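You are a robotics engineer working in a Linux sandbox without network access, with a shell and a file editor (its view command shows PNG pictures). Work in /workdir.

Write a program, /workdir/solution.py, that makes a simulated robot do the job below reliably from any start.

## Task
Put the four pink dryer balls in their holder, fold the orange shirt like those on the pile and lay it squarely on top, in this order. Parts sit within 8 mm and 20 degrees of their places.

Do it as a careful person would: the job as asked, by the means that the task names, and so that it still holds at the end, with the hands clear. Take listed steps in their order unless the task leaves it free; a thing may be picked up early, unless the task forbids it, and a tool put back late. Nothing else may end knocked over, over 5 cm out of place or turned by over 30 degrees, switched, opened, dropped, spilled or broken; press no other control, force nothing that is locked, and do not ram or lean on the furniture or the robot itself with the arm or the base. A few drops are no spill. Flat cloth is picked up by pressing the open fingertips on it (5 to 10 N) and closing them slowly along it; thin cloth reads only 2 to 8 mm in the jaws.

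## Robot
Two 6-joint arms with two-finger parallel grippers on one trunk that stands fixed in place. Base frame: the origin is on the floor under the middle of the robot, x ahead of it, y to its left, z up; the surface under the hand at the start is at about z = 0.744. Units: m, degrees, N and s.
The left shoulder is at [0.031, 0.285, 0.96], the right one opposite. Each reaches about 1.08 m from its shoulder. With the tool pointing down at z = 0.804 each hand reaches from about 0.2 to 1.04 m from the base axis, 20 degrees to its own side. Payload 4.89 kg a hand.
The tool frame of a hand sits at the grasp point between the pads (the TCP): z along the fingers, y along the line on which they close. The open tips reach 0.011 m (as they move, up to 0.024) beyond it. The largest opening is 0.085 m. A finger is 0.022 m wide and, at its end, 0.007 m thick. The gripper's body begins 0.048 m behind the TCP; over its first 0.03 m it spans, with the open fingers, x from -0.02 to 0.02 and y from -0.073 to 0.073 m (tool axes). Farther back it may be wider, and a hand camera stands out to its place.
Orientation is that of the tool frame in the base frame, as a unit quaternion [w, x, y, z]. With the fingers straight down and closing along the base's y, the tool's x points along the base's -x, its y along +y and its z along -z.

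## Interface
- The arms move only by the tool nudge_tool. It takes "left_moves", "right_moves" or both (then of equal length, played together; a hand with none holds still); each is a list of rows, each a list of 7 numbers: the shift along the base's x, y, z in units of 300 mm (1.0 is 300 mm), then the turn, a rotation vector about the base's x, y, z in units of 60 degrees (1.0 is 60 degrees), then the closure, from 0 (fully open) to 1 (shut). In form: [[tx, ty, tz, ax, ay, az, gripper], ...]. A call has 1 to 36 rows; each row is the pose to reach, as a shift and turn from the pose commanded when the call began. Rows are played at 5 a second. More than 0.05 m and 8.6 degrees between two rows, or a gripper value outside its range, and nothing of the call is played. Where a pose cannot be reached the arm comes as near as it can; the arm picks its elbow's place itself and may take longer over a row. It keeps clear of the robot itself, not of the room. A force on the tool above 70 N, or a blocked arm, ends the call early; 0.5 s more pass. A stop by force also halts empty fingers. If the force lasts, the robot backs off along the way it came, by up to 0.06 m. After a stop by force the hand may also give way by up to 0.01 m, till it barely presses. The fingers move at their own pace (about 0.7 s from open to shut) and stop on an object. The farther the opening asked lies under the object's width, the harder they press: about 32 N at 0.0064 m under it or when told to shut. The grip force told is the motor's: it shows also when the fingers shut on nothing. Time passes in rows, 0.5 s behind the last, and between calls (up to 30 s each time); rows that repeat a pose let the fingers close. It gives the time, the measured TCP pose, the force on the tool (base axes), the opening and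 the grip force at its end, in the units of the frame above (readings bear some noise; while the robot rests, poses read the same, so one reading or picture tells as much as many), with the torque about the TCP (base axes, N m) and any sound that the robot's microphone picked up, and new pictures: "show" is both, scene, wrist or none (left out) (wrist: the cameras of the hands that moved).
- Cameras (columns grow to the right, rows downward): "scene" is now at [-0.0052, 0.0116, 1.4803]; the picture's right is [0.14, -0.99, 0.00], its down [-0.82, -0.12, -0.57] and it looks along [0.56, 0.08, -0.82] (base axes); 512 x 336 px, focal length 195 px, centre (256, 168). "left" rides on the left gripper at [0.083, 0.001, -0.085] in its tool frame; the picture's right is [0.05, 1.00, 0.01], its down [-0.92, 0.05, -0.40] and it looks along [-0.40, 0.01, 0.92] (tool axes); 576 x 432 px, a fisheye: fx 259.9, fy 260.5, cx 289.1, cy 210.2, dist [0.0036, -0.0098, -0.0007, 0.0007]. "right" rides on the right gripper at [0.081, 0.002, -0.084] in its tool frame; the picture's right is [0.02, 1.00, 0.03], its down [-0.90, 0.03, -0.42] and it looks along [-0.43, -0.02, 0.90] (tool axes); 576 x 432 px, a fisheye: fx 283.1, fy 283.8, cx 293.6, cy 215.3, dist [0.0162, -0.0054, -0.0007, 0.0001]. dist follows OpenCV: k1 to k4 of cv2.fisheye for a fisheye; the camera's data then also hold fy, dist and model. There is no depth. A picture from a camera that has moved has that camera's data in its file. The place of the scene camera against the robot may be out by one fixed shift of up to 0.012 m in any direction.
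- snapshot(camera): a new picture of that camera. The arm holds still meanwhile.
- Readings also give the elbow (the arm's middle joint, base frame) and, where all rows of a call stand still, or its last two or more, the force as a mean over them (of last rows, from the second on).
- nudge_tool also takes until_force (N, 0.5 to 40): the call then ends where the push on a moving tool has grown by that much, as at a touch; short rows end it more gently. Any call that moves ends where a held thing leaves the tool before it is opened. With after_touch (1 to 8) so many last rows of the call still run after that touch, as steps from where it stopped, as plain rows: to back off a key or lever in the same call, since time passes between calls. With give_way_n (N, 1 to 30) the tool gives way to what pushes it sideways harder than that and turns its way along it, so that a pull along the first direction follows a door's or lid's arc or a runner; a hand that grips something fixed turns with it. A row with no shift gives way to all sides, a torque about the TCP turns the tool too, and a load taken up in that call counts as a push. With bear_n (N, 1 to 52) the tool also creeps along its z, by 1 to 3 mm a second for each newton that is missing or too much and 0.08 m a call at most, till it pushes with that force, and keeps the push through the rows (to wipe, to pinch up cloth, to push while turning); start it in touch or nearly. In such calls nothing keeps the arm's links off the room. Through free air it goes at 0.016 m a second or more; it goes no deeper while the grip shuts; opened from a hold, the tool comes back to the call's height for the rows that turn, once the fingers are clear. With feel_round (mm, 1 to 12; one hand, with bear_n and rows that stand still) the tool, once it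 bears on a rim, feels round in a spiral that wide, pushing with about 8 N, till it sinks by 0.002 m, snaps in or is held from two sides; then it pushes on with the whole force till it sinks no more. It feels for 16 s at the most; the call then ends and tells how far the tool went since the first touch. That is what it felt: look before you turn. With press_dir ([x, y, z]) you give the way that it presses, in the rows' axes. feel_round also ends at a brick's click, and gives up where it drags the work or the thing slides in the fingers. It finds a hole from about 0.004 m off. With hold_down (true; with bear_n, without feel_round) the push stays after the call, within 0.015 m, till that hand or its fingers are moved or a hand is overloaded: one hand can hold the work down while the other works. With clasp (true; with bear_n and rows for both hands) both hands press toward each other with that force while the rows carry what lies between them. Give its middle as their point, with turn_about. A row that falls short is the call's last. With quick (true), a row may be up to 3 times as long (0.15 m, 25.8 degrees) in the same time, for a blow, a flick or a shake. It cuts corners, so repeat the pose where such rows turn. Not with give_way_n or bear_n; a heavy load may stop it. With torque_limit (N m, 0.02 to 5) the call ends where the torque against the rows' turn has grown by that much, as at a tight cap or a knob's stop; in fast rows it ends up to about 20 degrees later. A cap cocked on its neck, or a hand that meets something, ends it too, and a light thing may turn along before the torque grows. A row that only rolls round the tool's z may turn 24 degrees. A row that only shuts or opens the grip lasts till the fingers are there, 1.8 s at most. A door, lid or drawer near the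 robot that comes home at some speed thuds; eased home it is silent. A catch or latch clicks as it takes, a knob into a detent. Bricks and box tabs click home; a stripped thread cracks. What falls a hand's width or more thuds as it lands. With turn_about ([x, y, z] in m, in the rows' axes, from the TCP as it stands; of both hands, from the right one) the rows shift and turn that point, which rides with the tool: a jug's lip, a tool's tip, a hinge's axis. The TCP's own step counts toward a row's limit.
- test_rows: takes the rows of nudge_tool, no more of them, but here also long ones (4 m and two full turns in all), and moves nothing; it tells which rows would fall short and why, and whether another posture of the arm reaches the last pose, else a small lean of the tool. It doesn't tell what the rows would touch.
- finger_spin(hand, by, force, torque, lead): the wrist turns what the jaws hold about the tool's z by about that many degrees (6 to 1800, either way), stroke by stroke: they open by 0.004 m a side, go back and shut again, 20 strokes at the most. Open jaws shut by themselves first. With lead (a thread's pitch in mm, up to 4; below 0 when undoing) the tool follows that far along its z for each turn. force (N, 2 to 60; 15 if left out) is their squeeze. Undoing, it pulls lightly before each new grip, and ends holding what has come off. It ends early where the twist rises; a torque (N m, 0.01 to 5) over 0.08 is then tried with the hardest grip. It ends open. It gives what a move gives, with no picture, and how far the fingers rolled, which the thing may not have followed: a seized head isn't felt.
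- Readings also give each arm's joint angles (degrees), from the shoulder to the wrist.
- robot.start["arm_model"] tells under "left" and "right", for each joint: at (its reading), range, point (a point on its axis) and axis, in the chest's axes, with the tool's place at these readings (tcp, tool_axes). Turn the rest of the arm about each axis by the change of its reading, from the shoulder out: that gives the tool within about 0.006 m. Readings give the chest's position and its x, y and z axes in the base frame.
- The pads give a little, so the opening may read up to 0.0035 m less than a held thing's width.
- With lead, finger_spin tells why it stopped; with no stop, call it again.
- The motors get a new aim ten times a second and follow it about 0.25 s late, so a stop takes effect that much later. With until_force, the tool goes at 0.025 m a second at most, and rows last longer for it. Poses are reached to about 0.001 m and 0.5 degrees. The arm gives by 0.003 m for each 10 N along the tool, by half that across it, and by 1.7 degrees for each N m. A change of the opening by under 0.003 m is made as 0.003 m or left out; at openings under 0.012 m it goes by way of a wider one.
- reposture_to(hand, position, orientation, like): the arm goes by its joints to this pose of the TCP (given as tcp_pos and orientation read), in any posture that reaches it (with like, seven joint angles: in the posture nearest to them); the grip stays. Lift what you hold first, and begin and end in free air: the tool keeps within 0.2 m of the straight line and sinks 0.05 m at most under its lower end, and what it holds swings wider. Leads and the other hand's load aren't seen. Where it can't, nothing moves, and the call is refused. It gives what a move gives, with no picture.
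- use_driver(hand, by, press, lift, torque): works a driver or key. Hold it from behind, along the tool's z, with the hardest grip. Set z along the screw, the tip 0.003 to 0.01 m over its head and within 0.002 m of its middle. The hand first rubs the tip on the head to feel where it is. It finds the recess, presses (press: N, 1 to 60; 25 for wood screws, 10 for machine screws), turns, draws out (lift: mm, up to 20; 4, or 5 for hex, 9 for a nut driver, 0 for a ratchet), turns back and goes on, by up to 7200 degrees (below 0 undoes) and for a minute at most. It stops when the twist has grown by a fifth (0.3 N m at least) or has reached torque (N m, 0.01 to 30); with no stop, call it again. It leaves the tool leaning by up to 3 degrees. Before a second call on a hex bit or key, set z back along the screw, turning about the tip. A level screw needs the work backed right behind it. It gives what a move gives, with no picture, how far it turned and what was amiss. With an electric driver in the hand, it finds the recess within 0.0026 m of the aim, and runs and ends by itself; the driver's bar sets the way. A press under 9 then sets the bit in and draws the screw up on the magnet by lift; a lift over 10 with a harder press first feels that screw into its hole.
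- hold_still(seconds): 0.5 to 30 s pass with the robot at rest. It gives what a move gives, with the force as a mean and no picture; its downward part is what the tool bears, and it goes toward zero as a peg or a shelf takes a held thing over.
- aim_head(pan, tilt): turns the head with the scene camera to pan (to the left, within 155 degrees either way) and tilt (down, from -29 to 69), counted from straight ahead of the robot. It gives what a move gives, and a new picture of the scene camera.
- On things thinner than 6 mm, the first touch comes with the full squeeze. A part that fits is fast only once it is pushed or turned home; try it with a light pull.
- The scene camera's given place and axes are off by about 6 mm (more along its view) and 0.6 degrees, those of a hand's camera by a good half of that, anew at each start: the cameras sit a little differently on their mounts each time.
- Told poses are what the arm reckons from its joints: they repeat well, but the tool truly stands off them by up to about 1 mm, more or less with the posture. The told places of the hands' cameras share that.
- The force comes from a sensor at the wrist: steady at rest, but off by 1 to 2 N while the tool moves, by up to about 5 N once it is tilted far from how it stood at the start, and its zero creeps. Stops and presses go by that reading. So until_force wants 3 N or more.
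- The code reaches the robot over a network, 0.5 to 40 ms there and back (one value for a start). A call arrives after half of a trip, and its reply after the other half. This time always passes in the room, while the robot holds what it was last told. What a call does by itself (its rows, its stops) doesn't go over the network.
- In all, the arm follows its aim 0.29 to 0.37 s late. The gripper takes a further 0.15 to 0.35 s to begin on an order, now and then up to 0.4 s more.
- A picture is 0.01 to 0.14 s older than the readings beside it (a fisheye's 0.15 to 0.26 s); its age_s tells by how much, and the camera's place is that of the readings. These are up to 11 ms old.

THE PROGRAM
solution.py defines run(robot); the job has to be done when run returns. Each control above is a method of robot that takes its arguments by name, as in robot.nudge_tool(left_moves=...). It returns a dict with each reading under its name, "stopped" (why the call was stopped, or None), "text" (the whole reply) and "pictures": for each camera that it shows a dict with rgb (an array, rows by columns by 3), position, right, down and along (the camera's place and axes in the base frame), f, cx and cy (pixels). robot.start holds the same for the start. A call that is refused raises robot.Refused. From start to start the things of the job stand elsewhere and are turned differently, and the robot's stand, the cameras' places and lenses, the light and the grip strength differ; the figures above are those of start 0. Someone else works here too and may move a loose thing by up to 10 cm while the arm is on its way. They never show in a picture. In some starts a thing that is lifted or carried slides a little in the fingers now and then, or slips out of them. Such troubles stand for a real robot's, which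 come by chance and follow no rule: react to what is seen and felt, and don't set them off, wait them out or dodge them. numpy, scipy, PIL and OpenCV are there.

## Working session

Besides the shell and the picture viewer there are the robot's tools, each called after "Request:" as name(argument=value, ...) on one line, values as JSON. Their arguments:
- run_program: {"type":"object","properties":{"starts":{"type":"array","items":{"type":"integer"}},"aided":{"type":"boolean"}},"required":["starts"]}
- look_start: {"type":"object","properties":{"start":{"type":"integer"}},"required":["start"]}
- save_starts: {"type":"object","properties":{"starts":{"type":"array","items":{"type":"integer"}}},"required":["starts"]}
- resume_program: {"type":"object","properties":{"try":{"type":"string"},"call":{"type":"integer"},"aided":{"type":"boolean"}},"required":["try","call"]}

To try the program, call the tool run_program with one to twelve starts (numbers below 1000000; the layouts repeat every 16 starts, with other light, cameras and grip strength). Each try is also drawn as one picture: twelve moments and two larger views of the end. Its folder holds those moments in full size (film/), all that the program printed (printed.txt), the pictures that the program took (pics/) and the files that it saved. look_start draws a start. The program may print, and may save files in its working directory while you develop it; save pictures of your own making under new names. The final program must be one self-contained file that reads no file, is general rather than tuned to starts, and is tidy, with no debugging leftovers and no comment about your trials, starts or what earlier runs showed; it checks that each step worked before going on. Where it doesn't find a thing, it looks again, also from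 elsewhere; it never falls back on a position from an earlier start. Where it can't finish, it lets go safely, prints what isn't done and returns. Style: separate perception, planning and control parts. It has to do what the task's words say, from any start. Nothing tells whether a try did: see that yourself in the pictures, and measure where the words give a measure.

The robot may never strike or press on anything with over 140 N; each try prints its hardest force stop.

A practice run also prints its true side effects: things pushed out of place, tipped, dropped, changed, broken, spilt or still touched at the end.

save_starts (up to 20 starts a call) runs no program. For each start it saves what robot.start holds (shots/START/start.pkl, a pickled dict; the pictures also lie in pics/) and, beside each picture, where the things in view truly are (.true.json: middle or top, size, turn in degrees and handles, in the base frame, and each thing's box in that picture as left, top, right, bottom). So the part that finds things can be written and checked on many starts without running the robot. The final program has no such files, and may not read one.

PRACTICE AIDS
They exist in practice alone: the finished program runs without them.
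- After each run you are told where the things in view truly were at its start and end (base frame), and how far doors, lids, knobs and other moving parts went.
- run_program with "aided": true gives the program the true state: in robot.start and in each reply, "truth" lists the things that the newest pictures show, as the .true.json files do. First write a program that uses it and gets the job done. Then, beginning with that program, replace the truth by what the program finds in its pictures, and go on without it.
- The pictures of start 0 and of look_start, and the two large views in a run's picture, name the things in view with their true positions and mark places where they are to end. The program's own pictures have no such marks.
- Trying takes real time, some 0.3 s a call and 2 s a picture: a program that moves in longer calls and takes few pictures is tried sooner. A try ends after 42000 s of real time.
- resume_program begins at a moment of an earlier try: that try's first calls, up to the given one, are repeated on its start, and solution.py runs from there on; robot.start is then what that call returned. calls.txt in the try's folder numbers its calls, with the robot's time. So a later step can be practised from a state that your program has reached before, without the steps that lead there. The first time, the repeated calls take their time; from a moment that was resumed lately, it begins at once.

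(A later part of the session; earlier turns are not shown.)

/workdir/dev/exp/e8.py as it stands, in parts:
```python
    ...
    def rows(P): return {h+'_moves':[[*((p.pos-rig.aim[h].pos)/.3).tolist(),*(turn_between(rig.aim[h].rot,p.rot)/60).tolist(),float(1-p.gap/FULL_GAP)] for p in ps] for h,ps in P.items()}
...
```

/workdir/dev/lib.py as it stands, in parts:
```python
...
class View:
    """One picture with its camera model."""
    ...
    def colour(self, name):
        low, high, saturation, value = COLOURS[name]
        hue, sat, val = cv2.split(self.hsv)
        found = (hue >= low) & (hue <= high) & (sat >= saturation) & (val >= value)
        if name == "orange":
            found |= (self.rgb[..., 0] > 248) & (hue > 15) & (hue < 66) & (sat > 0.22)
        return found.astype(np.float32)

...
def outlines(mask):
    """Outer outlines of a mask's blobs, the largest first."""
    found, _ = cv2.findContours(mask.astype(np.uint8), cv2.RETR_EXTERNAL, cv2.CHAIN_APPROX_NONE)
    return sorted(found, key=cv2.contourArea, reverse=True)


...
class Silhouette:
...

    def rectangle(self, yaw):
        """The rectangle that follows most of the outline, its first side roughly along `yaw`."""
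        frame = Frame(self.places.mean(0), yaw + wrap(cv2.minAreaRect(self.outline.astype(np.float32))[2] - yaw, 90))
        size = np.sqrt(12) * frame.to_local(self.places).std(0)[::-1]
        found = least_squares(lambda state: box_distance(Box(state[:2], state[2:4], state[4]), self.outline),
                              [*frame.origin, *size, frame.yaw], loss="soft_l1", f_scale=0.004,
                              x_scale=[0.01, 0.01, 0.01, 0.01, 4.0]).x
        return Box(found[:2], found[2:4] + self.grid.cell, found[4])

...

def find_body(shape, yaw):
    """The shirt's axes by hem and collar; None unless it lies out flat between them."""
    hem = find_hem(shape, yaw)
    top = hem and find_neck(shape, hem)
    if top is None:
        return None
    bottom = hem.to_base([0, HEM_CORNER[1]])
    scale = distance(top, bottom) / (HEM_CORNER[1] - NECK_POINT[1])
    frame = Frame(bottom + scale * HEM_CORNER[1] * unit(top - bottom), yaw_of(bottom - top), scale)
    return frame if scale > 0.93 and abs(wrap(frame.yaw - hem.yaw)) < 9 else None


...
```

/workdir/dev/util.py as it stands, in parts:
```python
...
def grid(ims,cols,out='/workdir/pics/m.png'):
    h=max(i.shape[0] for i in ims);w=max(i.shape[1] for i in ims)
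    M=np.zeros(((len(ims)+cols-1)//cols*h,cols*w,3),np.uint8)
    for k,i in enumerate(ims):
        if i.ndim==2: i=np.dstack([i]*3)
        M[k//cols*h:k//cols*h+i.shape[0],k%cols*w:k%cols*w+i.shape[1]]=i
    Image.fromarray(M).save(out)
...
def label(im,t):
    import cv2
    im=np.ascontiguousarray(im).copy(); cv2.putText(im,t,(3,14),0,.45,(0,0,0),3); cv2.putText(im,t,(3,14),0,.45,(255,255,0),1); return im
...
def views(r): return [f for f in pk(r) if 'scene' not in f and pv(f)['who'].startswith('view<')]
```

Request:
run_program(starts=[0,1,2,3,4,5,6,8,9,11,12,14], aided=true)

```text
start 0: the program ran to its end; ended at 297 s after 150 calls; force stops 0; side effects: tot shirt is still touched; picture: runs/011_start0/film.png
truly, at the start (base frame, m): ball holder middle [0.684, -0.283, 0.757], turned -80.0 degrees; dryer ball middle [0.582, -0.088, 0.768], turned -127.0 degrees; dryer ball middle [0.403, -0.247, 0.768], turned 171.0 degrees; dryer ball middle [0.496, 0.024, 0.768], turned -160.0 degrees; dryer ball middle [0.658, -0.06, 0.768], turned -97.0 degrees; orange toddler shirt middle [0.428, 0.218, 0.768], its own corners (two of the hem, then the upper outer ends) [[0.349, 0.179, 0.746], [0.334, 0.252, 0.747], [0.42, 0.305, 0.747], [0.494, 0.202, 0.745]], the middle of its top edge [0.468, 0.296, 0.76], 20% lying open; folded toddler shirt middle [0.486, -0.468, 0.804]; folded toddler shirt middle [0.491, -0.464, 0.78]; folded toddler shirt middle [0.482, -0.465, 0.756]
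truly, at the end (base frame, m): ball holder middle [0.684, -0.283, 0.757], turned -80.0 degrees; dryer ball middle [0.704, -0.249, 0.773], turned 172.0 degrees; dryer ball middle [0.65, -0.259, 0.772], turned 141.0 degrees; dryer ball middle [0.664, -0.318, 0.772], turned 136.0 degrees; dryer ball middle [0.717, -0.306, 0.772], turned -150.0 degrees; orange toddler shirt middle [0.378, -0.389, 0.897], its own corners (two of the hem, then the upper outer ends) [[0.378, -0.355, 0.813], [0.349, -0.424, 0.911], [0.383, -0.396, 0.991], [0.425, -0.377, 0.895]], the middle of its top edge [0.422, -0.412, 0.932], 11% lying open; folded toddler shirt middle [0.486, -0.468, 0.804]; folded toddler shirt middle [0.491, -0.464, 0.78]; folded toddler shirt middle [0.482, -0.465, 0.756]

start 1: the program ran to its end; ended at 361 s after 162 calls; force stops 0; side effects: none; picture: runs/011_start1/film.png
truly, at the start (base frame, m): ball holder middle [0.713, -0.719, 0.749], turned 107.0 degrees; dryer ball middle [0.573, -0.56, 0.761], turned -115.0 degrees; dryer ball middle [0.373, -0.556, 0.761], turned 138.0 degrees; dryer ball middle [0.481, -0.599, 0.761], turned -22.0 degrees; dryer ball middle [0.409, -0.36, 0.761], turned -51.0 degrees; orange toddler shirt middle [0.709, -0.17, 0.76], its own corners (two of the hem, then the upper outer ends) [[0.644, -0.11, 0.738], [0.707, -0.07, 0.739], [0.787, -0.132, 0.739], [0.717, -0.237, 0.738]], the middle of its top edge [0.796, -0.181, 0.752], 20% lying open; folded toddler shirt middle [0.274, -0.743, 0.796]; folded toddler shirt middle [0.28, -0.741, 0.772]; folded toddler shirt middle [0.271, -0.739, 0.748]
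truly, at the end (base frame, m): ball holder middle [0.713, -0.719, 0.749], turned 107.0 degrees; dryer ball middle [0.751, -0.734, 0.766], turned -119.0 degrees; dryer ball middle [0.697, -0.755, 0.765], turned -163.0 degrees; dryer ball middle [0.737, -0.684, 0.765], turned -9.0 degrees; dryer ball middle [0.678, -0.702, 0.765], turned -78.0 degrees; orange toddler shirt middle [0.257, -0.694, 0.823], its own corners (two of the hem, then the upper outer ends) [[0.311, -0.622, 0.817], [0.191, -0.693, 0.811], [0.224, -0.773, 0.828], [0.302, -0.745, 0.832]], the middle of its top edge [0.296, -0.785, 0.828], 20% lying open; folded toddler shirt middle [0.274, -0.742, 0.794]; folded toddler shirt middle [0.28, -0.741, 0.771]; folded toddler shirt middle [0.271, -0.739, 0.748]

start 2: the program ran to its end; ended at 320 s after 148 calls; force stops 0; side effects: none; picture: runs/011_start2/film.png
truly, at the start (base frame, m): ball holder middle [0.86, -0.274, 0.749], turned -161.0 degrees; dryer ball middle [0.685, 0.015, 0.761], turned -179.0 degrees; dryer ball middle [0.662, -0.165, 0.761], turned -22.0 degrees; dryer ball middle [0.843, -0.018, 0.761], turned -44.0 degrees; dryer ball middle [0.54, -0.084, 0.761], turned 67.0 degrees; orange toddler shirt middle [0.598, 0.26, 0.759], its own corners (two of the hem, then the upper outer ends) [[0.54, 0.194, 0.737], [0.498, 0.256, 0.738], [0.558, 0.337, 0.738], [0.665, 0.27, 0.737]], the middle of its top edge [0.606, 0.348, 0.751], 20% lying open; folded toddler shirt middle [0.634, -0.407, 0.795]; folded toddler shirt middle [0.635, -0.401, 0.771]; folded toddler shirt middle [0.629, -0.408, 0.747]
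truly, at the end (base frame, m): ball holder middle [0.86, -0.274, 0.749], turned -161.0 degrees; dryer ball middle [0.843, -0.308, 0.765], turned 132.0 degrees; dryer ball middle [0.902, -0.294, 0.765], turned -55.0 degrees; dryer ball middle [0.878, -0.234, 0.765], turned -80.0 degrees; dryer ball middle [0.821, -0.252, 0.765], turned 26.0 degrees; orange toddler shirt middle [0.603, -0.412, 0.824], its own corners (two of the hem, then the upper outer ends) [[0.552, -0.353, 0.82], [0.559, -0.483, 0.824], [0.646, -0.453, 0.821], [0.653, -0.364, 0.827]], the middle of its top edge [0.695, -0.413, 0.813], 22% lying open; folded toddler shirt middle [0.634, -0.407, 0.794]; folded toddler shirt middle [0.635, -0.401, 0.77]; folded toddler shirt middle [0.629, -0.408, 0.747]

start 3: the program ran to its end; ended at 334 s after 159 calls; force stops 0; side effects: none; picture: runs/011_start3/film.png
truly, at the start (base frame, m): ball holder middle [0.83, -0.195, 0.745], turned 117.0 degrees; dryer ball middle [0.606, 0.072, 0.757], turned 41.0 degrees; dryer ball middle [0.518, 0.143, 0.757], turned -152.0 degrees; dryer ball middle [0.754, -0.04, 0.757], turned 53.0 degrees; dryer ball middle [0.46, -0.062, 0.757], turned -132.0 degrees; orange toddler shirt middle [0.44, 0.441, 0.755], its own corners (two of the hem, then the upper outer ends) [[0.357, 0.41, 0.734], [0.349, 0.484, 0.735], [0.441, 0.528, 0.734], [0.503, 0.418, 0.733]], the middle of its top edge [0.488, 0.514, 0.747], 20% lying open; folded toddler shirt middle [0.558, -0.23, 0.792]; folded toddler shirt middle [0.564, -0.228, 0.767]; folded toddler shirt middle [0.555, -0.226, 0.744]
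truly, at the end (base frame, m): ball holder middle [0.83, -0.195, 0.745], turned 117.0 degrees; dryer ball middle [0.844, -0.151, 0.761], turned 7.0 degrees; dryer ball middle [0.795, -0.184, 0.762], turned 154.0 degrees; dryer ball middle [0.869, -0.209, 0.761], turned 18.0 degrees; dryer ball middle [0.818, -0.236, 0.761], turned -154.0 degrees; orange toddler shirt middle [0.534, -0.181, 0.819], its own corners (two of the hem, then the upper outer ends) [[0.57, -0.121, 0.812], [0.489, -0.184, 0.807], [0.492, -0.225, 0.825], [0.591, -0.202, 0.83]], the middle of its top edge [0.578, -0.265, 0.81], 19% lying open; folded toddler shirt middle [0.558, -0.23, 0.79]; folded toddler shirt middle [0.564, -0.228, 0.766]; folded toddler shirt middle [0.556, -0.226, 0.743]

start 4: the program ran to its end; ended at 356 s after 164 calls; force stops 0; side effects: none; picture: runs/011_start4/film.png
truly, at the start (base frame, m): ball holder middle [0.969, -0.306, 0.761], turned -117.0 degrees; dryer ball middle [0.683, -0.09, 0.773], turned -77.0 degrees; dryer ball middle [0.778, -0.166, 0.773], turned -97.0 degrees; dryer ball middle [0.918, -0.033, 0.773], turned 178.0 degrees; dryer ball middle [0.773, -0.071, 0.773], turned -17.0 degrees; orange toddler shirt middle [0.711, 0.249, 0.771], its own corners (two of the hem, then the upper outer ends) [[0.622, 0.24, 0.75], [0.634, 0.314, 0.751], [0.733, 0.333, 0.751], [0.766, 0.21, 0.749]], the middle of its top edge [0.776, 0.307, 0.764], 20% lying open; folded toddler shirt middle [0.669, -0.382, 0.808]; folded toddler shirt middle [0.674, -0.379, 0.783]; folded toddler shirt middle [0.666, -0.378, 0.76]
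truly, at the end (base frame, m): ball holder middle [0.969, -0.306, 0.761], turned -117.0 degrees; dryer ball middle [0.925, -0.318, 0.777], turned -74.0 degrees; dryer ball middle [1.013, -0.293, 0.777], turned -51.0 degrees; dryer ball middle [0.978, -0.343, 0.777], turned 176.0 degrees; dryer ball middle [0.959, -0.269, 0.777], turned -27.0 degrees; orange toddler shirt middle [0.648, -0.353, 0.835], its own corners (two of the hem, then the upper outer ends) [[0.701, -0.282, 0.829], [0.602, -0.396, 0.829], [0.637, -0.429, 0.82], [0.704, -0.377, 0.841]], the middle of its top edge [0.714, -0.425, 0.855], 23% lying open; folded toddler shirt middle [0.669, -0.383, 0.806]; folded toddler shirt middle [0.674, -0.379, 0.782]; folded toddler shirt middle [0.666, -0.379, 0.759]

start 5: the program ran to its end; ended at 351 s after 153 calls; force stops 0; side effects: none; picture: runs/011_start5/film.png
truly, at the start (base frame, m): ball holder middle [0.926, -0.492, 0.743], turned -158.0 degrees; dryer ball middle [0.711, -0.198, 0.754], turned -11.0 degrees; dryer ball middle [0.836, -0.13, 0.754], turned 171.0 degrees; dryer ball middle [0.78, -0.228, 0.754], turned 66.0 degrees; dryer ball middle [0.625, -0.197, 0.754], turned -25.0 degrees; orange toddler shirt middle [0.743, 0.158, 0.754], its own corners (two of the hem, then the upper outer ends) [[0.658, 0.182, 0.732], [0.696, 0.246, 0.733], [0.795, 0.227, 0.733], [0.781, 0.102, 0.731]], the middle of its top edge [0.825, 0.188, 0.746], 20% lying open; folded toddler shirt middle [0.66, -0.368, 0.79]; folded toddler shirt middle [0.662, -0.362, 0.766]; folded toddler shirt middle [0.656, -0.368, 0.742]
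truly, at the end (base frame, m): ball holder middle [0.926, -0.492, 0.743], turned -158.0 degrees; dryer ball middle [0.94, -0.456, 0.758], turned -59.0 degrees; dryer ball middle [0.908, -0.528, 0.758], turned 145.0 degrees; dryer ball middle [0.965, -0.511, 0.758], turned 34.0 degrees; dryer ball middle [0.888, -0.473, 0.758], turned -102.0 degrees; orange toddler shirt middle [0.635, -0.365, 0.818], its own corners (two of the hem, then the upper outer ends) [[0.623, -0.283, 0.814], [0.624, -0.419, 0.808], [0.661, -0.443, 0.817], [0.7, -0.358, 0.813]], the middle of its top edge [0.731, -0.384, 0.812], 22% lying open; folded toddler shirt middle [0.661, -0.369, 0.788]; folded toddler shirt middle [0.663, -0.363, 0.765]; folded toddler shirt middle [0.656, -0.368, 0.742]

start 6: the program ran to its end; ended at 299 s after 149 calls; force stops 0; side effects: tot shirt is still touched; picture: runs/011_start6/film.png
truly, at the start (base frame, m): ball holder middle [0.731, -0.234, 0.751], turned -97.0 degrees; dryer ball middle [0.556, -0.113, 0.762], turned 97.0 degrees; dryer ball middle [0.586, -0.024, 0.762], turned 163.0 degrees; dryer ball middle [0.488, -0.012, 0.762], turned -6.0 degrees; dryer ball middle [0.347, -0.155, 0.762], turned -15.0 degrees; orange toddler shirt middle [0.373, 0.31, 0.762], its own corners (two of the hem, then the upper outer ends) [[0.292, 0.274, 0.741], [0.28, 0.348, 0.742], [0.369, 0.397, 0.741], [0.438, 0.29, 0.74]], the middle of its top edge [0.417, 0.385, 0.755], 20% lying open; folded toddler shirt middle [0.394, -0.337, 0.799]; folded toddler shirt middle [0.393, -0.331, 0.774]; folded toddler shirt middle [0.39, -0.339, 0.751]
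truly, at the end (base frame, m): ball holder middle [0.731, -0.234, 0.751], turned -97.0 degrees; dryer ball middle [0.764, -0.207, 0.766], turned 113.0 degrees; dryer ball middle [0.753, -0.263, 0.766], turned 169.0 degrees; dryer ball middle [0.708, -0.203, 0.766], turned -1.0 degrees; dryer ball middle [0.698, -0.258, 0.766], turned 31.0 degrees; orange toddler shirt middle [0.302, -0.409, 0.875], its own corners (two of the hem, then the upper outer ends) [[0.287, -0.37, 0.783], [0.304, -0.463, 0.9], [0.312, -0.43, 0.952], [0.292, -0.364, 0.861]], the middle of its top edge [0.34, -0.383, 0.944], 10% lying open; folded toddler shirt middle [0.394, -0.337, 0.799]; folded toddler shirt middle [0.393, -0.331, 0.774]; folded toddler shirt middle [0.39, -0.339, 0.751]

start 8: the program ran to its end; ended at 571 s after 267 calls; force stops 0; side effects: none; picture: runs/011_start8/film.png
truly, at the start (base frame, m): ball holder middle [0.824, -0.499, 0.75], turned -24.0 degrees; dryer ball middle [0.657, -0.349, 0.763], turned 97.0 degrees; dryer ball middle [0.607, -0.296, 0.763], turned -33.0 degrees; dryer ball middle [0.463, -0.311, 0.763], turned -7.0 degrees; dryer ball middle [0.851, -0.298, 0.763], turned -106.0 degrees; orange toddler shirt middle [0.549, 0.108, 0.759], its own corners (two of the hem, then the upper outer ends) [[0.461, 0.115, 0.738], [0.485, 0.185, 0.739], [0.586, 0.187, 0.738], [0.597, 0.061, 0.737]], the middle of its top edge [0.624, 0.155, 0.752], 20% lying open; folded toddler shirt middle [0.495, -0.55, 0.796]; folded toddler shirt middle [0.493, -0.544, 0.771]; folded toddler shirt middle [0.49, -0.552, 0.748]
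truly, at the end (base frame, m): ball holder middle [0.824, -0.499, 0.75], turned -24.0 degrees; dryer ball middle [0.838, -0.536, 0.767], turned 130.0 degrees; dryer ball middle [0.812, -0.46, 0.767], turned -14.0 degrees; dryer ball middle [0.783, -0.51, 0.767], turned 11.0 degrees; dryer ball middle [0.863, -0.485, 0.767], turned -91.0 degrees; orange toddler shirt middle [0.697, 0.031, 0.746], its own corners (two of the hem, then the upper outer ends) [[0.427, -0.083, 0.755], [0.59, 0.181, 0.752], [0.863, 0.157, 0.744], [0.623, 0.038, 0.739]], the middle of its top edge [0.773, 0.116, 0.738], 47% lying open; folded toddler shirt middle [0.495, -0.55, 0.796]; folded toddler shirt middle [0.493, -0.544, 0.771]; folded toddler shirt middle [0.49, -0.552, 0.748]

start 9: the program ran to its end; ended at 330 s after 153 calls; force stops 0; side effects: none; picture: runs/011_start9/film.png
truly, at the start (base frame, m): ball holder middle [0.987, -0.341, 0.756], turned 78.0 degrees; dryer ball middle [0.868, -0.101, 0.767], turned -90.0 degrees; dryer ball middle [0.759, -0.166, 0.767], turned -80.0 degrees; dryer ball middle [0.668, -0.098, 0.767], turned -71.0 degrees; dryer ball middle [0.716, -0.216, 0.767], turned -53.0 degrees; orange toddler shirt middle [0.776, 0.304, 0.767], its own corners (two of the hem, then the upper outer ends) [[0.688, 0.315, 0.745], [0.716, 0.384, 0.746], [0.817, 0.38, 0.746], [0.821, 0.254, 0.744]], the middle of its top edge [0.853, 0.346, 0.759], 20% lying open; folded toddler shirt middle [0.62, -0.429, 0.803]; folded toddler shirt middle [0.62, -0.423, 0.779]; folded toddler shirt middle [0.616, -0.43, 0.755]
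truly, at the end (base frame, m): ball holder middle [0.987, -0.341, 0.756], turned 78.0 degrees; dryer ball middle [1.017, -0.322, 0.771], turned -75.0 degrees; dryer ball middle [1.008, -0.372, 0.771], turned -73.0 degrees; dryer ball middle [0.951, -0.366, 0.771], turned -55.0 degrees; dryer ball middle [0.962, -0.31, 0.771], turned -28.0 degrees; orange toddler shirt middle [0.581, -0.467, 0.832], its own corners (two of the hem, then the upper outer ends) [[0.544, -0.405, 0.827], [0.567, -0.521, 0.826], [0.643, -0.488, 0.833], [0.62, -0.425, 0.821]], the middle of its top edge [0.672, -0.445, 0.82], 19% lying open; folded toddler shirt middle [0.62, -0.43, 0.801]; folded toddler shirt middle [0.62, -0.424, 0.777]; folded toddler shirt middle [0.616, -0.431, 0.754]

start 11: the program ran to its end; ended at 317 s after 148 calls; force stops 0; side effects: none; picture: runs/011_start11/film.png
truly, at the start (base frame, m): ball holder middle [0.836, -0.477, 0.758], turned 98.0 degrees; dryer ball middle [0.779, -0.103, 0.77], turned -115.0 degrees; dryer ball middle [0.607, 0.017, 0.77], turned -54.0 degrees; dryer ball middle [0.774, -0.2, 0.77], turned -152.0 degrees; dryer ball middle [0.8, -0.357, 0.77], turned -6.0 degrees; orange toddler shirt middle [0.773, 0.292, 0.767], its own corners (two of the hem, then the upper outer ends) [[0.684, 0.282, 0.746], [0.695, 0.356, 0.747], [0.794, 0.376, 0.746], [0.828, 0.255, 0.745]], the middle of its top edge [0.837, 0.351, 0.76], 20% lying open; folded toddler shirt middle [0.621, -0.422, 0.804]; folded toddler shirt middle [0.623, -0.416, 0.779]; folded toddler shirt middle [0.616, -0.421, 0.756]
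truly, at the end (base frame, m): ball holder middle [0.836, -0.478, 0.758], turned 98.0 degrees; dryer ball middle [0.803, -0.51, 0.774], turned -160.0 degrees; dryer ball middle [0.802, -0.446, 0.775], turned -118.0 degrees; dryer ball middle [0.865, -0.442, 0.774], turned 137.0 degrees; dryer ball middle [0.875, -0.509, 0.775], turned 28.0 degrees; orange toddler shirt middle [0.586, -0.407, 0.836], its own corners (two of the hem, then the upper outer ends) [[0.568, -0.327, 0.827], [0.539, -0.447, 0.832], [0.635, -0.495, 0.822], [0.65, -0.385, 0.837]], the middle of its top edge [0.68, -0.422, 0.829], 22% lying open; folded toddler shirt middle [0.621, -0.422, 0.802]; folded toddler shirt middle [0.622, -0.416, 0.778]; folded toddler shirt middle [0.616, -0.421, 0.755]

start 12: the program ran to its end; ended at 369 s after 177 calls; force stops 0; side effects: none; picture: runs/011_start12/film.png
truly, at the start (base frame, m): ball holder middle [0.984, -0.162, 0.749], turned 96.0 degrees; dryer ball middle [0.754, 0.08, 0.76], turned 12.0 degrees; dryer ball middle [0.699, 0.207, 0.76], turned 135.0 degrees; dryer ball middle [0.923, 0.145, 0.76], turned -153.0 degrees; dryer ball middle [0.835, -0.022, 0.76], turned -110.0 degrees; orange toddler shirt middle [0.621, 0.353, 0.759], its own corners (two of the hem, then the upper outer ends) [[0.534, 0.336, 0.738], [0.539, 0.411, 0.739], [0.636, 0.439, 0.738], [0.68, 0.32, 0.737]], the middle of its top edge [0.681, 0.417, 0.751], 20% lying open; folded toddler shirt middle [0.806, -0.315, 0.796]; folded toddler shirt middle [0.8, -0.314, 0.771]; folded toddler shirt middle [0.806, -0.32, 0.747]
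truly, at the end (base frame, m): ball holder middle [0.985, -0.163, 0.749], turned 96.0 degrees; dryer ball middle [0.956, -0.133, 0.764], turned 32.0 degrees; dryer ball middle [0.962, -0.193, 0.765], turned 142.0 degrees; dryer ball middle [1.018, -0.187, 0.765], turned -88.0 degrees; dryer ball middle [1.009, -0.129, 0.765], turned -75.0 degrees; orange toddler shirt middle [0.792, -0.343, 0.829], its own corners (two of the hem, then the upper outer ends) [[0.724, -0.356, 0.829], [0.844, -0.407, 0.831], [0.85, -0.338, 0.821], [0.765, -0.295, 0.836]], the middle of its top edge [0.805, -0.286, 0.81], 16% lying open; folded toddler shirt middle [0.806, -0.315, 0.794]; folded toddler shirt middle [0.8, -0.314, 0.77]; folded toddler shirt middle [0.806, -0.32, 0.747]

start 14: the program ran to its end; ended at 368 s after 163 calls; force stops 0; side effects: none; picture: runs/011_start14/film.png
truly, at the start (base frame, m): ball holder middle [1.002, -0.317, 0.761], turned 11.0 degrees; dryer ball middle [0.698, 0.083, 0.774], turned 153.0 degrees; dryer ball middle [0.735, -0.006, 0.774], turned -158.0 degrees; dryer ball middle [0.844, -0.123, 0.774], turned -133.0 degrees; dryer ball middle [0.651, -0.164, 0.774], turned 37.0 degrees; orange toddler shirt middle [0.707, 0.339, 0.771], its own corners (two of the hem, then the upper outer ends) [[0.618, 0.342, 0.749], [0.64, 0.414, 0.75], [0.741, 0.419, 0.75], [0.756, 0.293, 0.748]], the middle of its top edge [0.779, 0.388, 0.763], 20% lying open; folded toddler shirt middle [0.678, -0.338, 0.807]; folded toddler shirt middle [0.682, -0.334, 0.783]; folded toddler shirt middle [0.674, -0.335, 0.759]
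truly, at the end (base frame, m): ball holder middle [1.002, -0.316, 0.761], turned 11.0 degrees; dryer ball middle [0.965, -0.293, 0.778], turned 94.0 degrees; dryer ball middle [0.976, -0.35, 0.778], turned -165.0 degrees; dryer ball middle [1.034, -0.341, 0.778], turned -163.0 degrees; dryer ball middle [1.022, -0.277, 0.779], turned 53.0 degrees; orange toddler shirt middle [0.629, -0.32, 0.839], its own corners (two of the hem, then the upper outer ends) [[0.653, -0.229, 0.837], [0.56, -0.364, 0.832], [0.643, -0.387, 0.831], [0.673, -0.327, 0.832]], the middle of its top edge [0.703, -0.376, 0.821], 19% lying open; folded toddler shirt middle [0.677, -0.338, 0.805]; folded toddler shirt middle [0.682, -0.334, 0.782]; folded toddler shirt middle [0.674, -0.335, 0.759]
```

```bash
cd /workdir/runs; for s in 0 1 2 3 4 5 6 8 9 11 12 14; do echo "== $s $(grep -o 'real=[0-9]*' 011_start$s/log.txt | tail -1)"; grep -v '^\[' 011_start$s/log.txt | grep -v 'plan_\|find_mid\|hanging\|grip (\|BALLS\|find_top\|sound' | sed 's/   > //; s/rectangle/R/; s/find_body/B/;s/left:\|right://g; s/0\././g' | cut -c1-230 | tr '\n' ' '; echo; done
```

```text
== 0 real=3118
     TEXT stopped in row 8 (right hand): the force on the tool changed by as much as was asked; the commanded pose now lies on the row's line, as far along as the tool got R ((.484,-.464),(.172,.169),-42.746)      TEXT stopped in row 16 (left hand): the force on the tool changed by as much as was asked; the commanded pose now lies on the row's line, as far along as the tool got B ((.646,.125),-29.956,1.012) B ((.647,.123),-29.824,.999) span {.106 -.117} span {.081 -.084} span {.078 -.094} R ((.725,.068),(.175,.192),-31.137) R ((.485,-.464),(.172,.169),-42.772) span {.089 -.095}      TEXT right hand out of reach, approached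 as far as the arm can: row 3 (row 3: the arm would meet the robot's body; short by .006 m and 2.0 degrees)      TEXT right hand out of reach, approached as far as the arm can: row 1 (row 1: the arm would meet the robot's body; short by .01 m and 7.0 degrees)      TEXT right hand out of reach, approached as far as the arm can: row 1 (row 1: the arm would meet the robot's body; short by .021 m and 12.0 degrees)      TEXT right hand out of reach, approached as far as the arm can: row 1 (row 1: the arm would meet the robot's body; short by .03 m and 12.0 degrees)      TEXT right hand out of reach, approached as far as the arm can: row 1 (row 1: the arm would meet the robot's body; short by .03 m and 12.0 degrees) Beginning again with the shirt: an arm was held up. Traceback (most recent call last):   File "solution.py", line 1708, in fold_and_stack     return stacking.run(*folding.run(*unfolding.run()))            ~~~~~~~~~~~~^^^^^^^^^^^^^^^^^^^^^^^^^^^^^^^^   File "solution.py", line 1672, in run     self._carry(grips, self.SIDE_DEPTH if len(grips) == 2 else self.COLLAR_DEPTH, packet,     ~~~~~~~~~~~^^^^^^^^^^^^^^^^^^^^^^^^^^^^^^^^^^^^^^^^^^^^^^^^^^^^^^^^^^^^^^^^^^^^^^^^^^                 pile._replace(size=packet.size), level)                 ^^^^^^^^^^^^^^^^^^^^^^^^^^^^^^^^^^^^^^^   File "solution.py", line 1690, in _carry     self.move(*[Leg(poses) for poses in crossing], pause(1))     ~~~~~~~~~^^^^^^^^^^^^^^^^^^^^^^^^^^^^^^^^^^^^^^^^^^^^^^^   File "solution.py", line 1348, in move     raise Setback("an arm was held up") <run_path>.Setback: an arm was held up  During handling of the above exception, another exception occurred:  Traceback (most recent call last):   File "solution.py", line 1804, in run     try: _plain_run(_Spy(robot))          ~~~~~~~~~~^^^^^^^^^^^^^   File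 "solution.py", line 1723, in run     fold_and_stack(rig, scene)     ~~~~~~~~~~~~~~^^^^^^^^^^^^   File "solution.py", line 1800, in fold_and_stack     try: return _plain_fold(rig,scene)                 ~~~~~~~~~~~^^^^^^^^^^^   File "solution.py", line 1711, in fold_and_stack     unfolding.put_down()     ~~~~~~~~~~~~~~~~~~^^   File "solution.py", line 1443, in put_down     spot = scene.free_spot([hand], here)   File "solution.py", line 1159, in free_spot     merit = np.minimum(free, .12) - .1 * np.linalg.norm(places - near, axis=1)                                                           ~~~~~~~^~~~~~ ValueError: operands could not be broadcast together with shapes (1600,2) (3,)   
== 1 real=3750
     TEXT stopped in row 10 (right hand): the force on the tool changed by as much as was asked; the commanded pose now lies on the row's line, as far along as the tool got R ((.279,-.741),(.164,.167),26.783)      TEXT stopped in row 14 (left hand): the force on the tool changed by as much as was asked; the commanded pose now lies on the row's line, as far along as the tool got B ((.756,-.219),-.260,.978) B ((.760,-.214),-1.469,.959) B ((.765,-.168),-5.840,.971) span {.091 -.088} span {.075 -.084} R ((.872,-.184),(.150,.184),-1.897) R ((.279,-.744),(.164,.163),25.749) span {.091 -.094} R ((.654,-.311),(.159,.185),-35.854) R ((.267,-.729),(.131,.177),-8.039) Done: the balls are in their holder and the folded shirt lies on the pile. 
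== 2 real=3284
     TEXT stopped in row 9 (right hand): the force on the tool changed by as much as was asked; the commanded pose now lies on the row's line, as far along as the tool got R ((.634,-.405),(.169,.165),.826)      TEXT stopped in row 17 (right hand): the force on the tool changed by as much as was asked; the commanded pose now lies on the row's line, as far along as the tool got B ((.695,.121),-19.800,.990) B ((.696,.121),-2.232,.985) span {.097 -.096} span {.078 -.075} span {.092 -.087} R ((.793,.085),(.169,.195),-19.542) R ((.635,-.405),(.169,.165),.635) span {.092 -.095} R ((.627,-.409),(.167,.187),2.933) Done: the balls are in their holder and the folded shirt lies on the pile. 
== 3 real=3602
     TEXT stopped in row 11 (right hand): the force on the tool changed by as much as was asked; the commanded pose now lies on the row's line, as far along as the tool got R ((.557,-.227),(.167,.171),3.171)      TEXT stopped in row 17 (left hand): the force on the tool changed by as much as was asked; the commanded pose now lies on the row's line, as far along as the tool got B ((.662,.269),-31.308,.997) B ((.662,.265),-3.342,.990) span {.104 -.101} span {.080 -.077} span {.088 -.089} R ((.749,.213),(.169,.191),-24.832) R ((.559,-.227),(.167,.171),3.173) span {.088 -.095} R ((.525,.079),(.163,.191),-67.629) R ((.542,-.198),(.161,.181),-64.905) Done: the balls are in their holder and the folded shirt lies on the pile. 
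== 4 real=3687
     TEXT stopped in row 7 (right hand): the force on the tool changed by as much as was asked; the commanded pose now lies on the row's line, as far along as the tool got R ((.669,-.378),(.171,.174),36.700)      TEXT stopped in row 17 (left hand): the force on the tool changed by as much as was asked; the commanded pose now lies on the row's line, as far along as the tool got B ((.760,.152),-21.993,1.011) B ((.771,.153),-22.042,.970) B ((.773,.155),-22.771,.970) span {.104 -.116} span {.087 -.079} span {.081 -.089} R ((.860,.105),(.177,.208),-25.147) R ((.671,-.378),(.171,.175),36.571) span {.102 -.105} R ((.658,-.072),(.178,.205),-23.389) R ((.659,-.366),(.174,.193),-52.185) Done: the balls are in their holder and the folded shirt lies on the pile. 
== 5 real=3652
     TEXT stopped in row 11 (right hand): the force on the tool changed by as much as was asked; the commanded pose now lies on the row's line, as far along as the tool got R ((.659,-.369),(.172,.170),-11.815)      TEXT stopped in row 17 (left hand): the force on the tool changed by as much as was asked; the commanded pose now lies on the row's line, as far along as the tool got B ((.798,.134),-18.754,1.000) B ((.797,.132),-18.001,1.002) B ((.798,.133),-18.257,.997) span {.096 -.100} span {.078 -.084} span {.081 -.096} R ((.894,.090),(.166,.199),-14.420) R ((.660,-.370),(.172,.169),-12.068) span {.096 -.102} R ((.655,-.375),(.173,.201),-17.584) Done: the balls are in their holder and the folded shirt lies on the pile. 
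== 6 real=3097
     TEXT stopped in row 9 (right hand): the force on the tool changed by as much as was asked; the commanded pose now lies on the row's line, as far along as the tool got R ((.391,-.334),(.176,.170),19.467)      TEXT stopped in row 17 (right hand): the force on the tool changed by as much as was asked; the commanded pose now lies on the row's line, as far along as the tool got B ((.665,.179),-3.920,.976) B ((.667,.176),-3.922,.966) span {.104 -.107} span {.075 -.077} span {.076 -.087} R ((.747,.113),(.170,.187),-29.186) R ((.391,-.334),(.175,.170),19.400) span {.089 -.089}      TEXT left hand out of reach, approached as far as the arm can: row 32 (row 32: the arm would meet the other arm; short by .005 m and .0 degrees)      TEXT left hand out of reach, approached as far as the arm can: row 1 (row 1: the arm would meet the other arm; short by .017 m and 1.0 degrees)      TEXT left hand out of reach, approached as far as the arm can: row 1 (row 1: the arm would meet the other arm; short by .029 m and 2.0 degrees)      TEXT left hand out of reach, approached as far as the arm can: row 1 (row 1: the arm would meet the other arm; short by .034 m and 2.0 degrees)      TEXT left hand out of reach, approached as far as the arm can: row 1 (row 1: the arm would meet the other arm; short by .032 m and 2.0 degrees) Beginning again with the shirt: an arm was held up. Traceback (most recent call last):   File "solution.py", line 1708, in fold_and_stack     return stacking.run(*folding.run(*unfolding.run()))            ~~~~~~~~~~~~^^^^^^^^^^^^^^^^^^^^^^^^^^^^^^^^   File "solution.py", line 1672, in run     self._carry(grips, self.SIDE_DEPTH if len(grips) == 2 else self.COLLAR_DEPTH, packet,     ~~~~~~~~~~~^^^^^^^^^^^^^^^^^^^^^^^^^^^^^^^^^^^^^^^^^^^^^^^^^^^^^^^^^^^^^^^^^^^^^^^^^^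                 pile._replace(size=packet.size), level)                 ^^^^^^^^^^^^^^^^^^^^^^^^^^^^^^^^^^^^^^^   File "solution.py", line 1690, in _carry     self.move(*[Leg(poses) for poses in crossing], pause(1))     ~~~~~~~~~^^^^^^^^^^^^^^^^^^^^^^^^^^^^^^^^^^^^^^^^^^^^^^^   File "solution.py", line 1348, in move     raise Setback("an arm was held up") <run_path>.Setback: an arm was held up  During handling of the above exception, another exception occurred:  Traceback (most recent call last):   File "solution.py", line 1804, in run     try: _plain_run(_Spy(robot))          ~~~~~~~~~~^^^^^^^^^^^^^   File "solution.py", line 1723, in run     fold_and_stack(rig, scene)     ~~~~~~~~~~~~~~^^^^^^^^^^^^   File "solution.py", line 1800, in fold_and_stack     try: return _plain_fold(rig,scene)                 ~~~~~~~~~~~^^^^^^^^^^^   File "solution.py", line 1711, in fold_and_stack     unfolding.put_down()     ~~~~~~~~~~~~~~~~~~^^   File "solution.py", line 1443, in put_down     spot = scene.free_spot([hand], here)   File "solution.py", line 1159, in free_spot     merit = np.minimum(free, .12) - .1 * np.linalg.norm(places - near, axis=1)                                                           ~~~~~~~^~~~~~ ValueError: operands could not be broadcast together with shapes (1600,2) (3,)   
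== 8 real=4979
     TEXT stopped in row 10 (right hand): the force on the tool changed by as much as was asked; the commanded pose now lies on the row's line, as far along as the tool got R ((.497,-.549),(.170,.165),22.898)      TEXT stopped in row 17 (right hand): the force on the tool changed by as much as was asked; the commanded pose now lies on the row's line, as far along as the tool got B ((.674,.011),-6.697,1.010) B ((.680,.010),-6.054,.980) span {.094 -.103} Beginning again with the shirt: the shirt is not in the fingers. Beginning again with the shirt: the hem does not lie free. Beginning again with the shirt: the hem does not lie free. Beginning again with the shirt: the hem does not lie free. Beginning again with the shirt: the shirt is not in the fingers. Beginning again with the shirt: the hem does not lie free. Beginning again with the shirt: the hem does not lie free. B None Beginning again with the shirt: the shirt does not lie flat. Not done: the shirt is not folded on the pile (it went wrong too often). 
== 9 real=3503
     TEXT stopped in row 8 (right hand): the force on the tool changed by as much as was asked; the commanded pose now lies on the row's line, as far along as the tool got R ((.614,-.432),(.175,.171),9.520) B ((.777,.077),-28.521,.983) B ((.779,.078),-28.599,.974) B ((.779,.076),-28.397,.978) span {.107 -.107} span {.070 -.077} span {.089 -.087} R ((.865,.029),(.175,.189),-27.652) R ((.615,-.431),(.175,.171),9.475) span {.091 -.095} R ((.598,-.465),(.158,.174),1.242) Done: the balls are in their holder and the folded shirt lies on the pile. 
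== 11 real=3185
     TEXT stopped in row 8 (right hand): the force on the tool changed by as much as was asked; the commanded pose now lies on the row's line, as far along as the tool got R ((.621,-.420),(.173,.169),-6.414) B ((.746,.100),-24.071,.996) B ((.747,.100),-24.535,.994) span {.103 -.098} span {.073 -.079} span {.083 -.093} R ((.834,.054),(.176,.205),-25.751) R ((.621,-.420),(.174,.169),-6.457) span {.101 -.102} R ((.605,-.417),(.163,.208),-14.098) Done: the balls are in their holder and the folded shirt lies on the pile. 
== 12 real=3689
     TEXT stopped in row 10 (right hand): the force on the tool changed by as much as was asked; the commanded pose now lies on the row's line, as far along as the tool got      TEXT stopped in row 6 (left hand): the force on the tool changed by as much as was asked; the commanded pose now lies on the row's line, as far along as the tool got R ((.807,-.315),(.164,.169),-3.745)      TEXT stopped in row 16 (right hand): the force on the tool changed by as much as was asked; the commanded pose now lies on the row's line, as far along as the tool got B ((.734,.205),-9.755,.995) B ((.735,.203),-1.052,.980) B ((.736,.203),-9.915,.982) span {.097 -.108} span {.073 -.077} span {.074 -.089} R ((.831,.183),(.175,.181),-9.281) R ((.808,-.315),(.164,.169),-3.812) span {.086 -.094} R ((.798,.055),(.162,.175),12.063)      TEXT right hand out of reach, approached as far as the arm can: row 10 (row 10: joint 3 at its end (1 is at the shoulder); short by .023 m and 2.0 degrees)      TEXT right hand out of reach, approached as far as the arm can: row 1 (row 1: joint 3 at its end (1 is at the shoulder); short by .032 m and 2.0 degrees)      TEXT right hand out of reach, approached as far as the arm can: row 2 (row 2: joint 3 at its end (1 is at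 the shoulder); short by .023 m and 1.0 degrees) R ((.801,-.330),(.141,.165),67.917) Done: the balls are in their holder and the folded shirt lies on the pile. 
== 14 real=3722
     TEXT stopped in row 7 (right hand): the force on the tool changed by as much as was asked; the commanded pose now lies on the row's line, as far along as the tool got R ((.677,-.335),(.174,.170),-41.221)      TEXT stopped in row 16 (left hand): the force on the tool changed by as much as was asked; the commanded pose now lies on the row's line, as far along as the tool got B ((.736,.171),-22.234,.986) B None Beginning again with the shirt: the sleeves do not lie spread. B ((.738,.169),-22.492,.976) B ((.741,.169),-22.755,.961) span {.108 -.109} span {.073 -.073} span {.076 -.086} R ((.827,.131),(.175,.180),-22.068) R ((.676,-.336),(.174,.170),-41.269) span {.082 -.086} R ((.647,-.329),(.165,.176),-36.380) Done: the balls are in their holder and the folded shirt lies on the pile. 
```

```bash
cd /workdir/dev && cat > stages.py <<'E'
"stages.py size cols filter runs... : crops round the shirt of the views whose caller matches"
import sys,cv2; from util import *; from lib import *
N=int(sys.argv[1]); cols=int(sys.argv[2]); who=sys.argv[3].split(','); rows=[]
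def crop(f,N,tag,margin=1.25):
    v=View(pv(f)['pic']); os_=outlines(cv2.morphologyEx(v.colour('orange')*(v.hsv[...,1]>.55),cv2.MORPH_OPEN,np.ones((7,7))))
    x,y,w,h=cv2.boundingRect(os_[0]) if os_ else (100,50,300,300); s=max(w,h)*margin
    im=cv2.resize(cv2.getRectSubPix(v.rgb,(int(s),int(s)),(x+w/2,y+h/2)),(N,N),interpolation=cv2.INTER_CUBIC if s<N else cv2.INTER_AREA)[::-1,::-1]
    return label(np.clip(im*(205/np.percentile(im[N//3:-N//3,N//3:-N//3,0],80)),0,255).astype(np.uint8),tag)
if __name__=='__main__':
    for r in sys.argv[4:]:
        rows.append([crop(f,N,r.split('start')[1]+' '+f.split('/')[-1][1:6],1.45 if 'packet' in pv(f)['who'] else 1.1) for f in views(r) if any(w in pv(f)['who'] for w in who)])
    if cols<0: grid(sum(rows,[]),-cols)
    else: grid([i for r in rows if r for i in r+[r[0]*0]*(-len(r)%cols)],cols)
E
python3 stages.py 200 9 silhouette,packet 011_start{0,1,2,3,4,5}
```

```text
(no output)
```

View /workdir/pics/m.png

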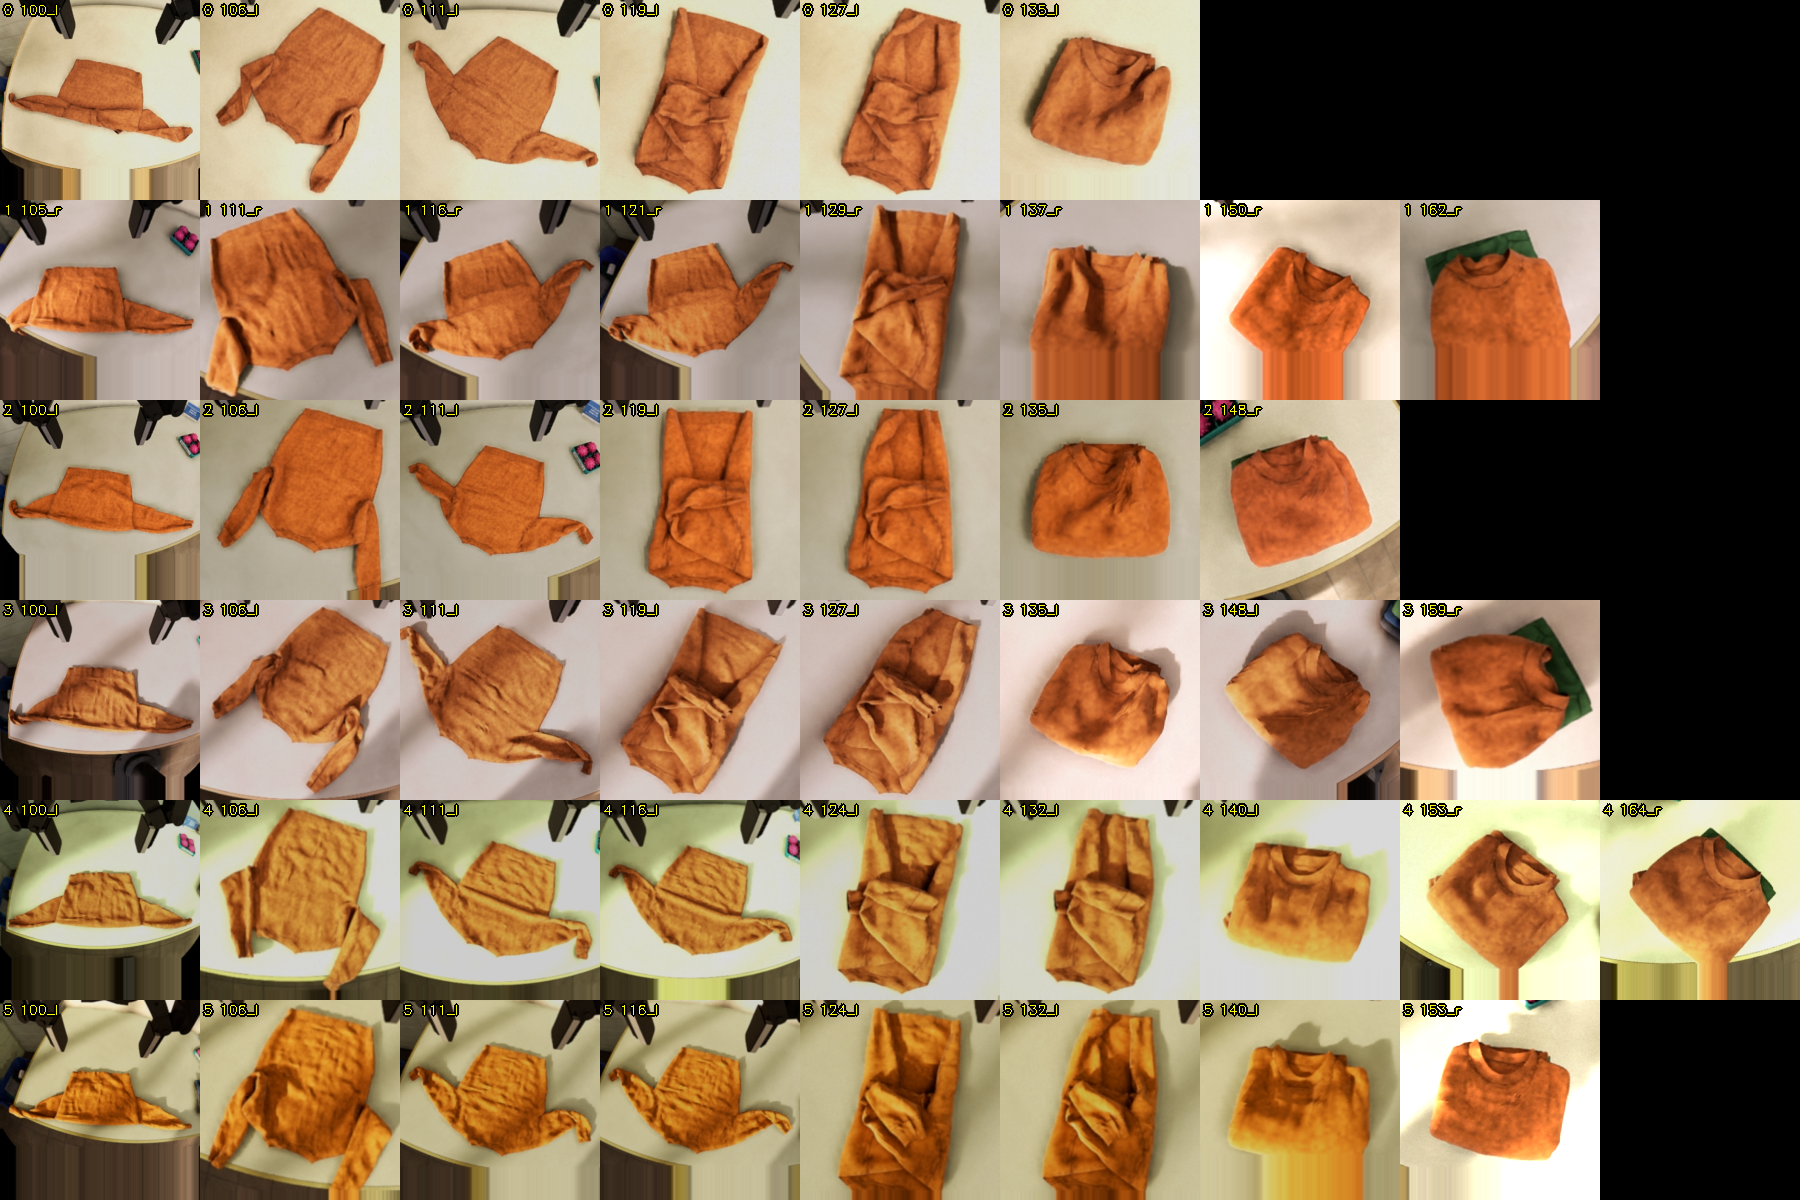

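```bash
cd /workdir/dev && python3 stages.py 180 10 silhouette,packet,_find_shirt 011_start{6,9,11,12,14,8}
```

```text
(no output)
```

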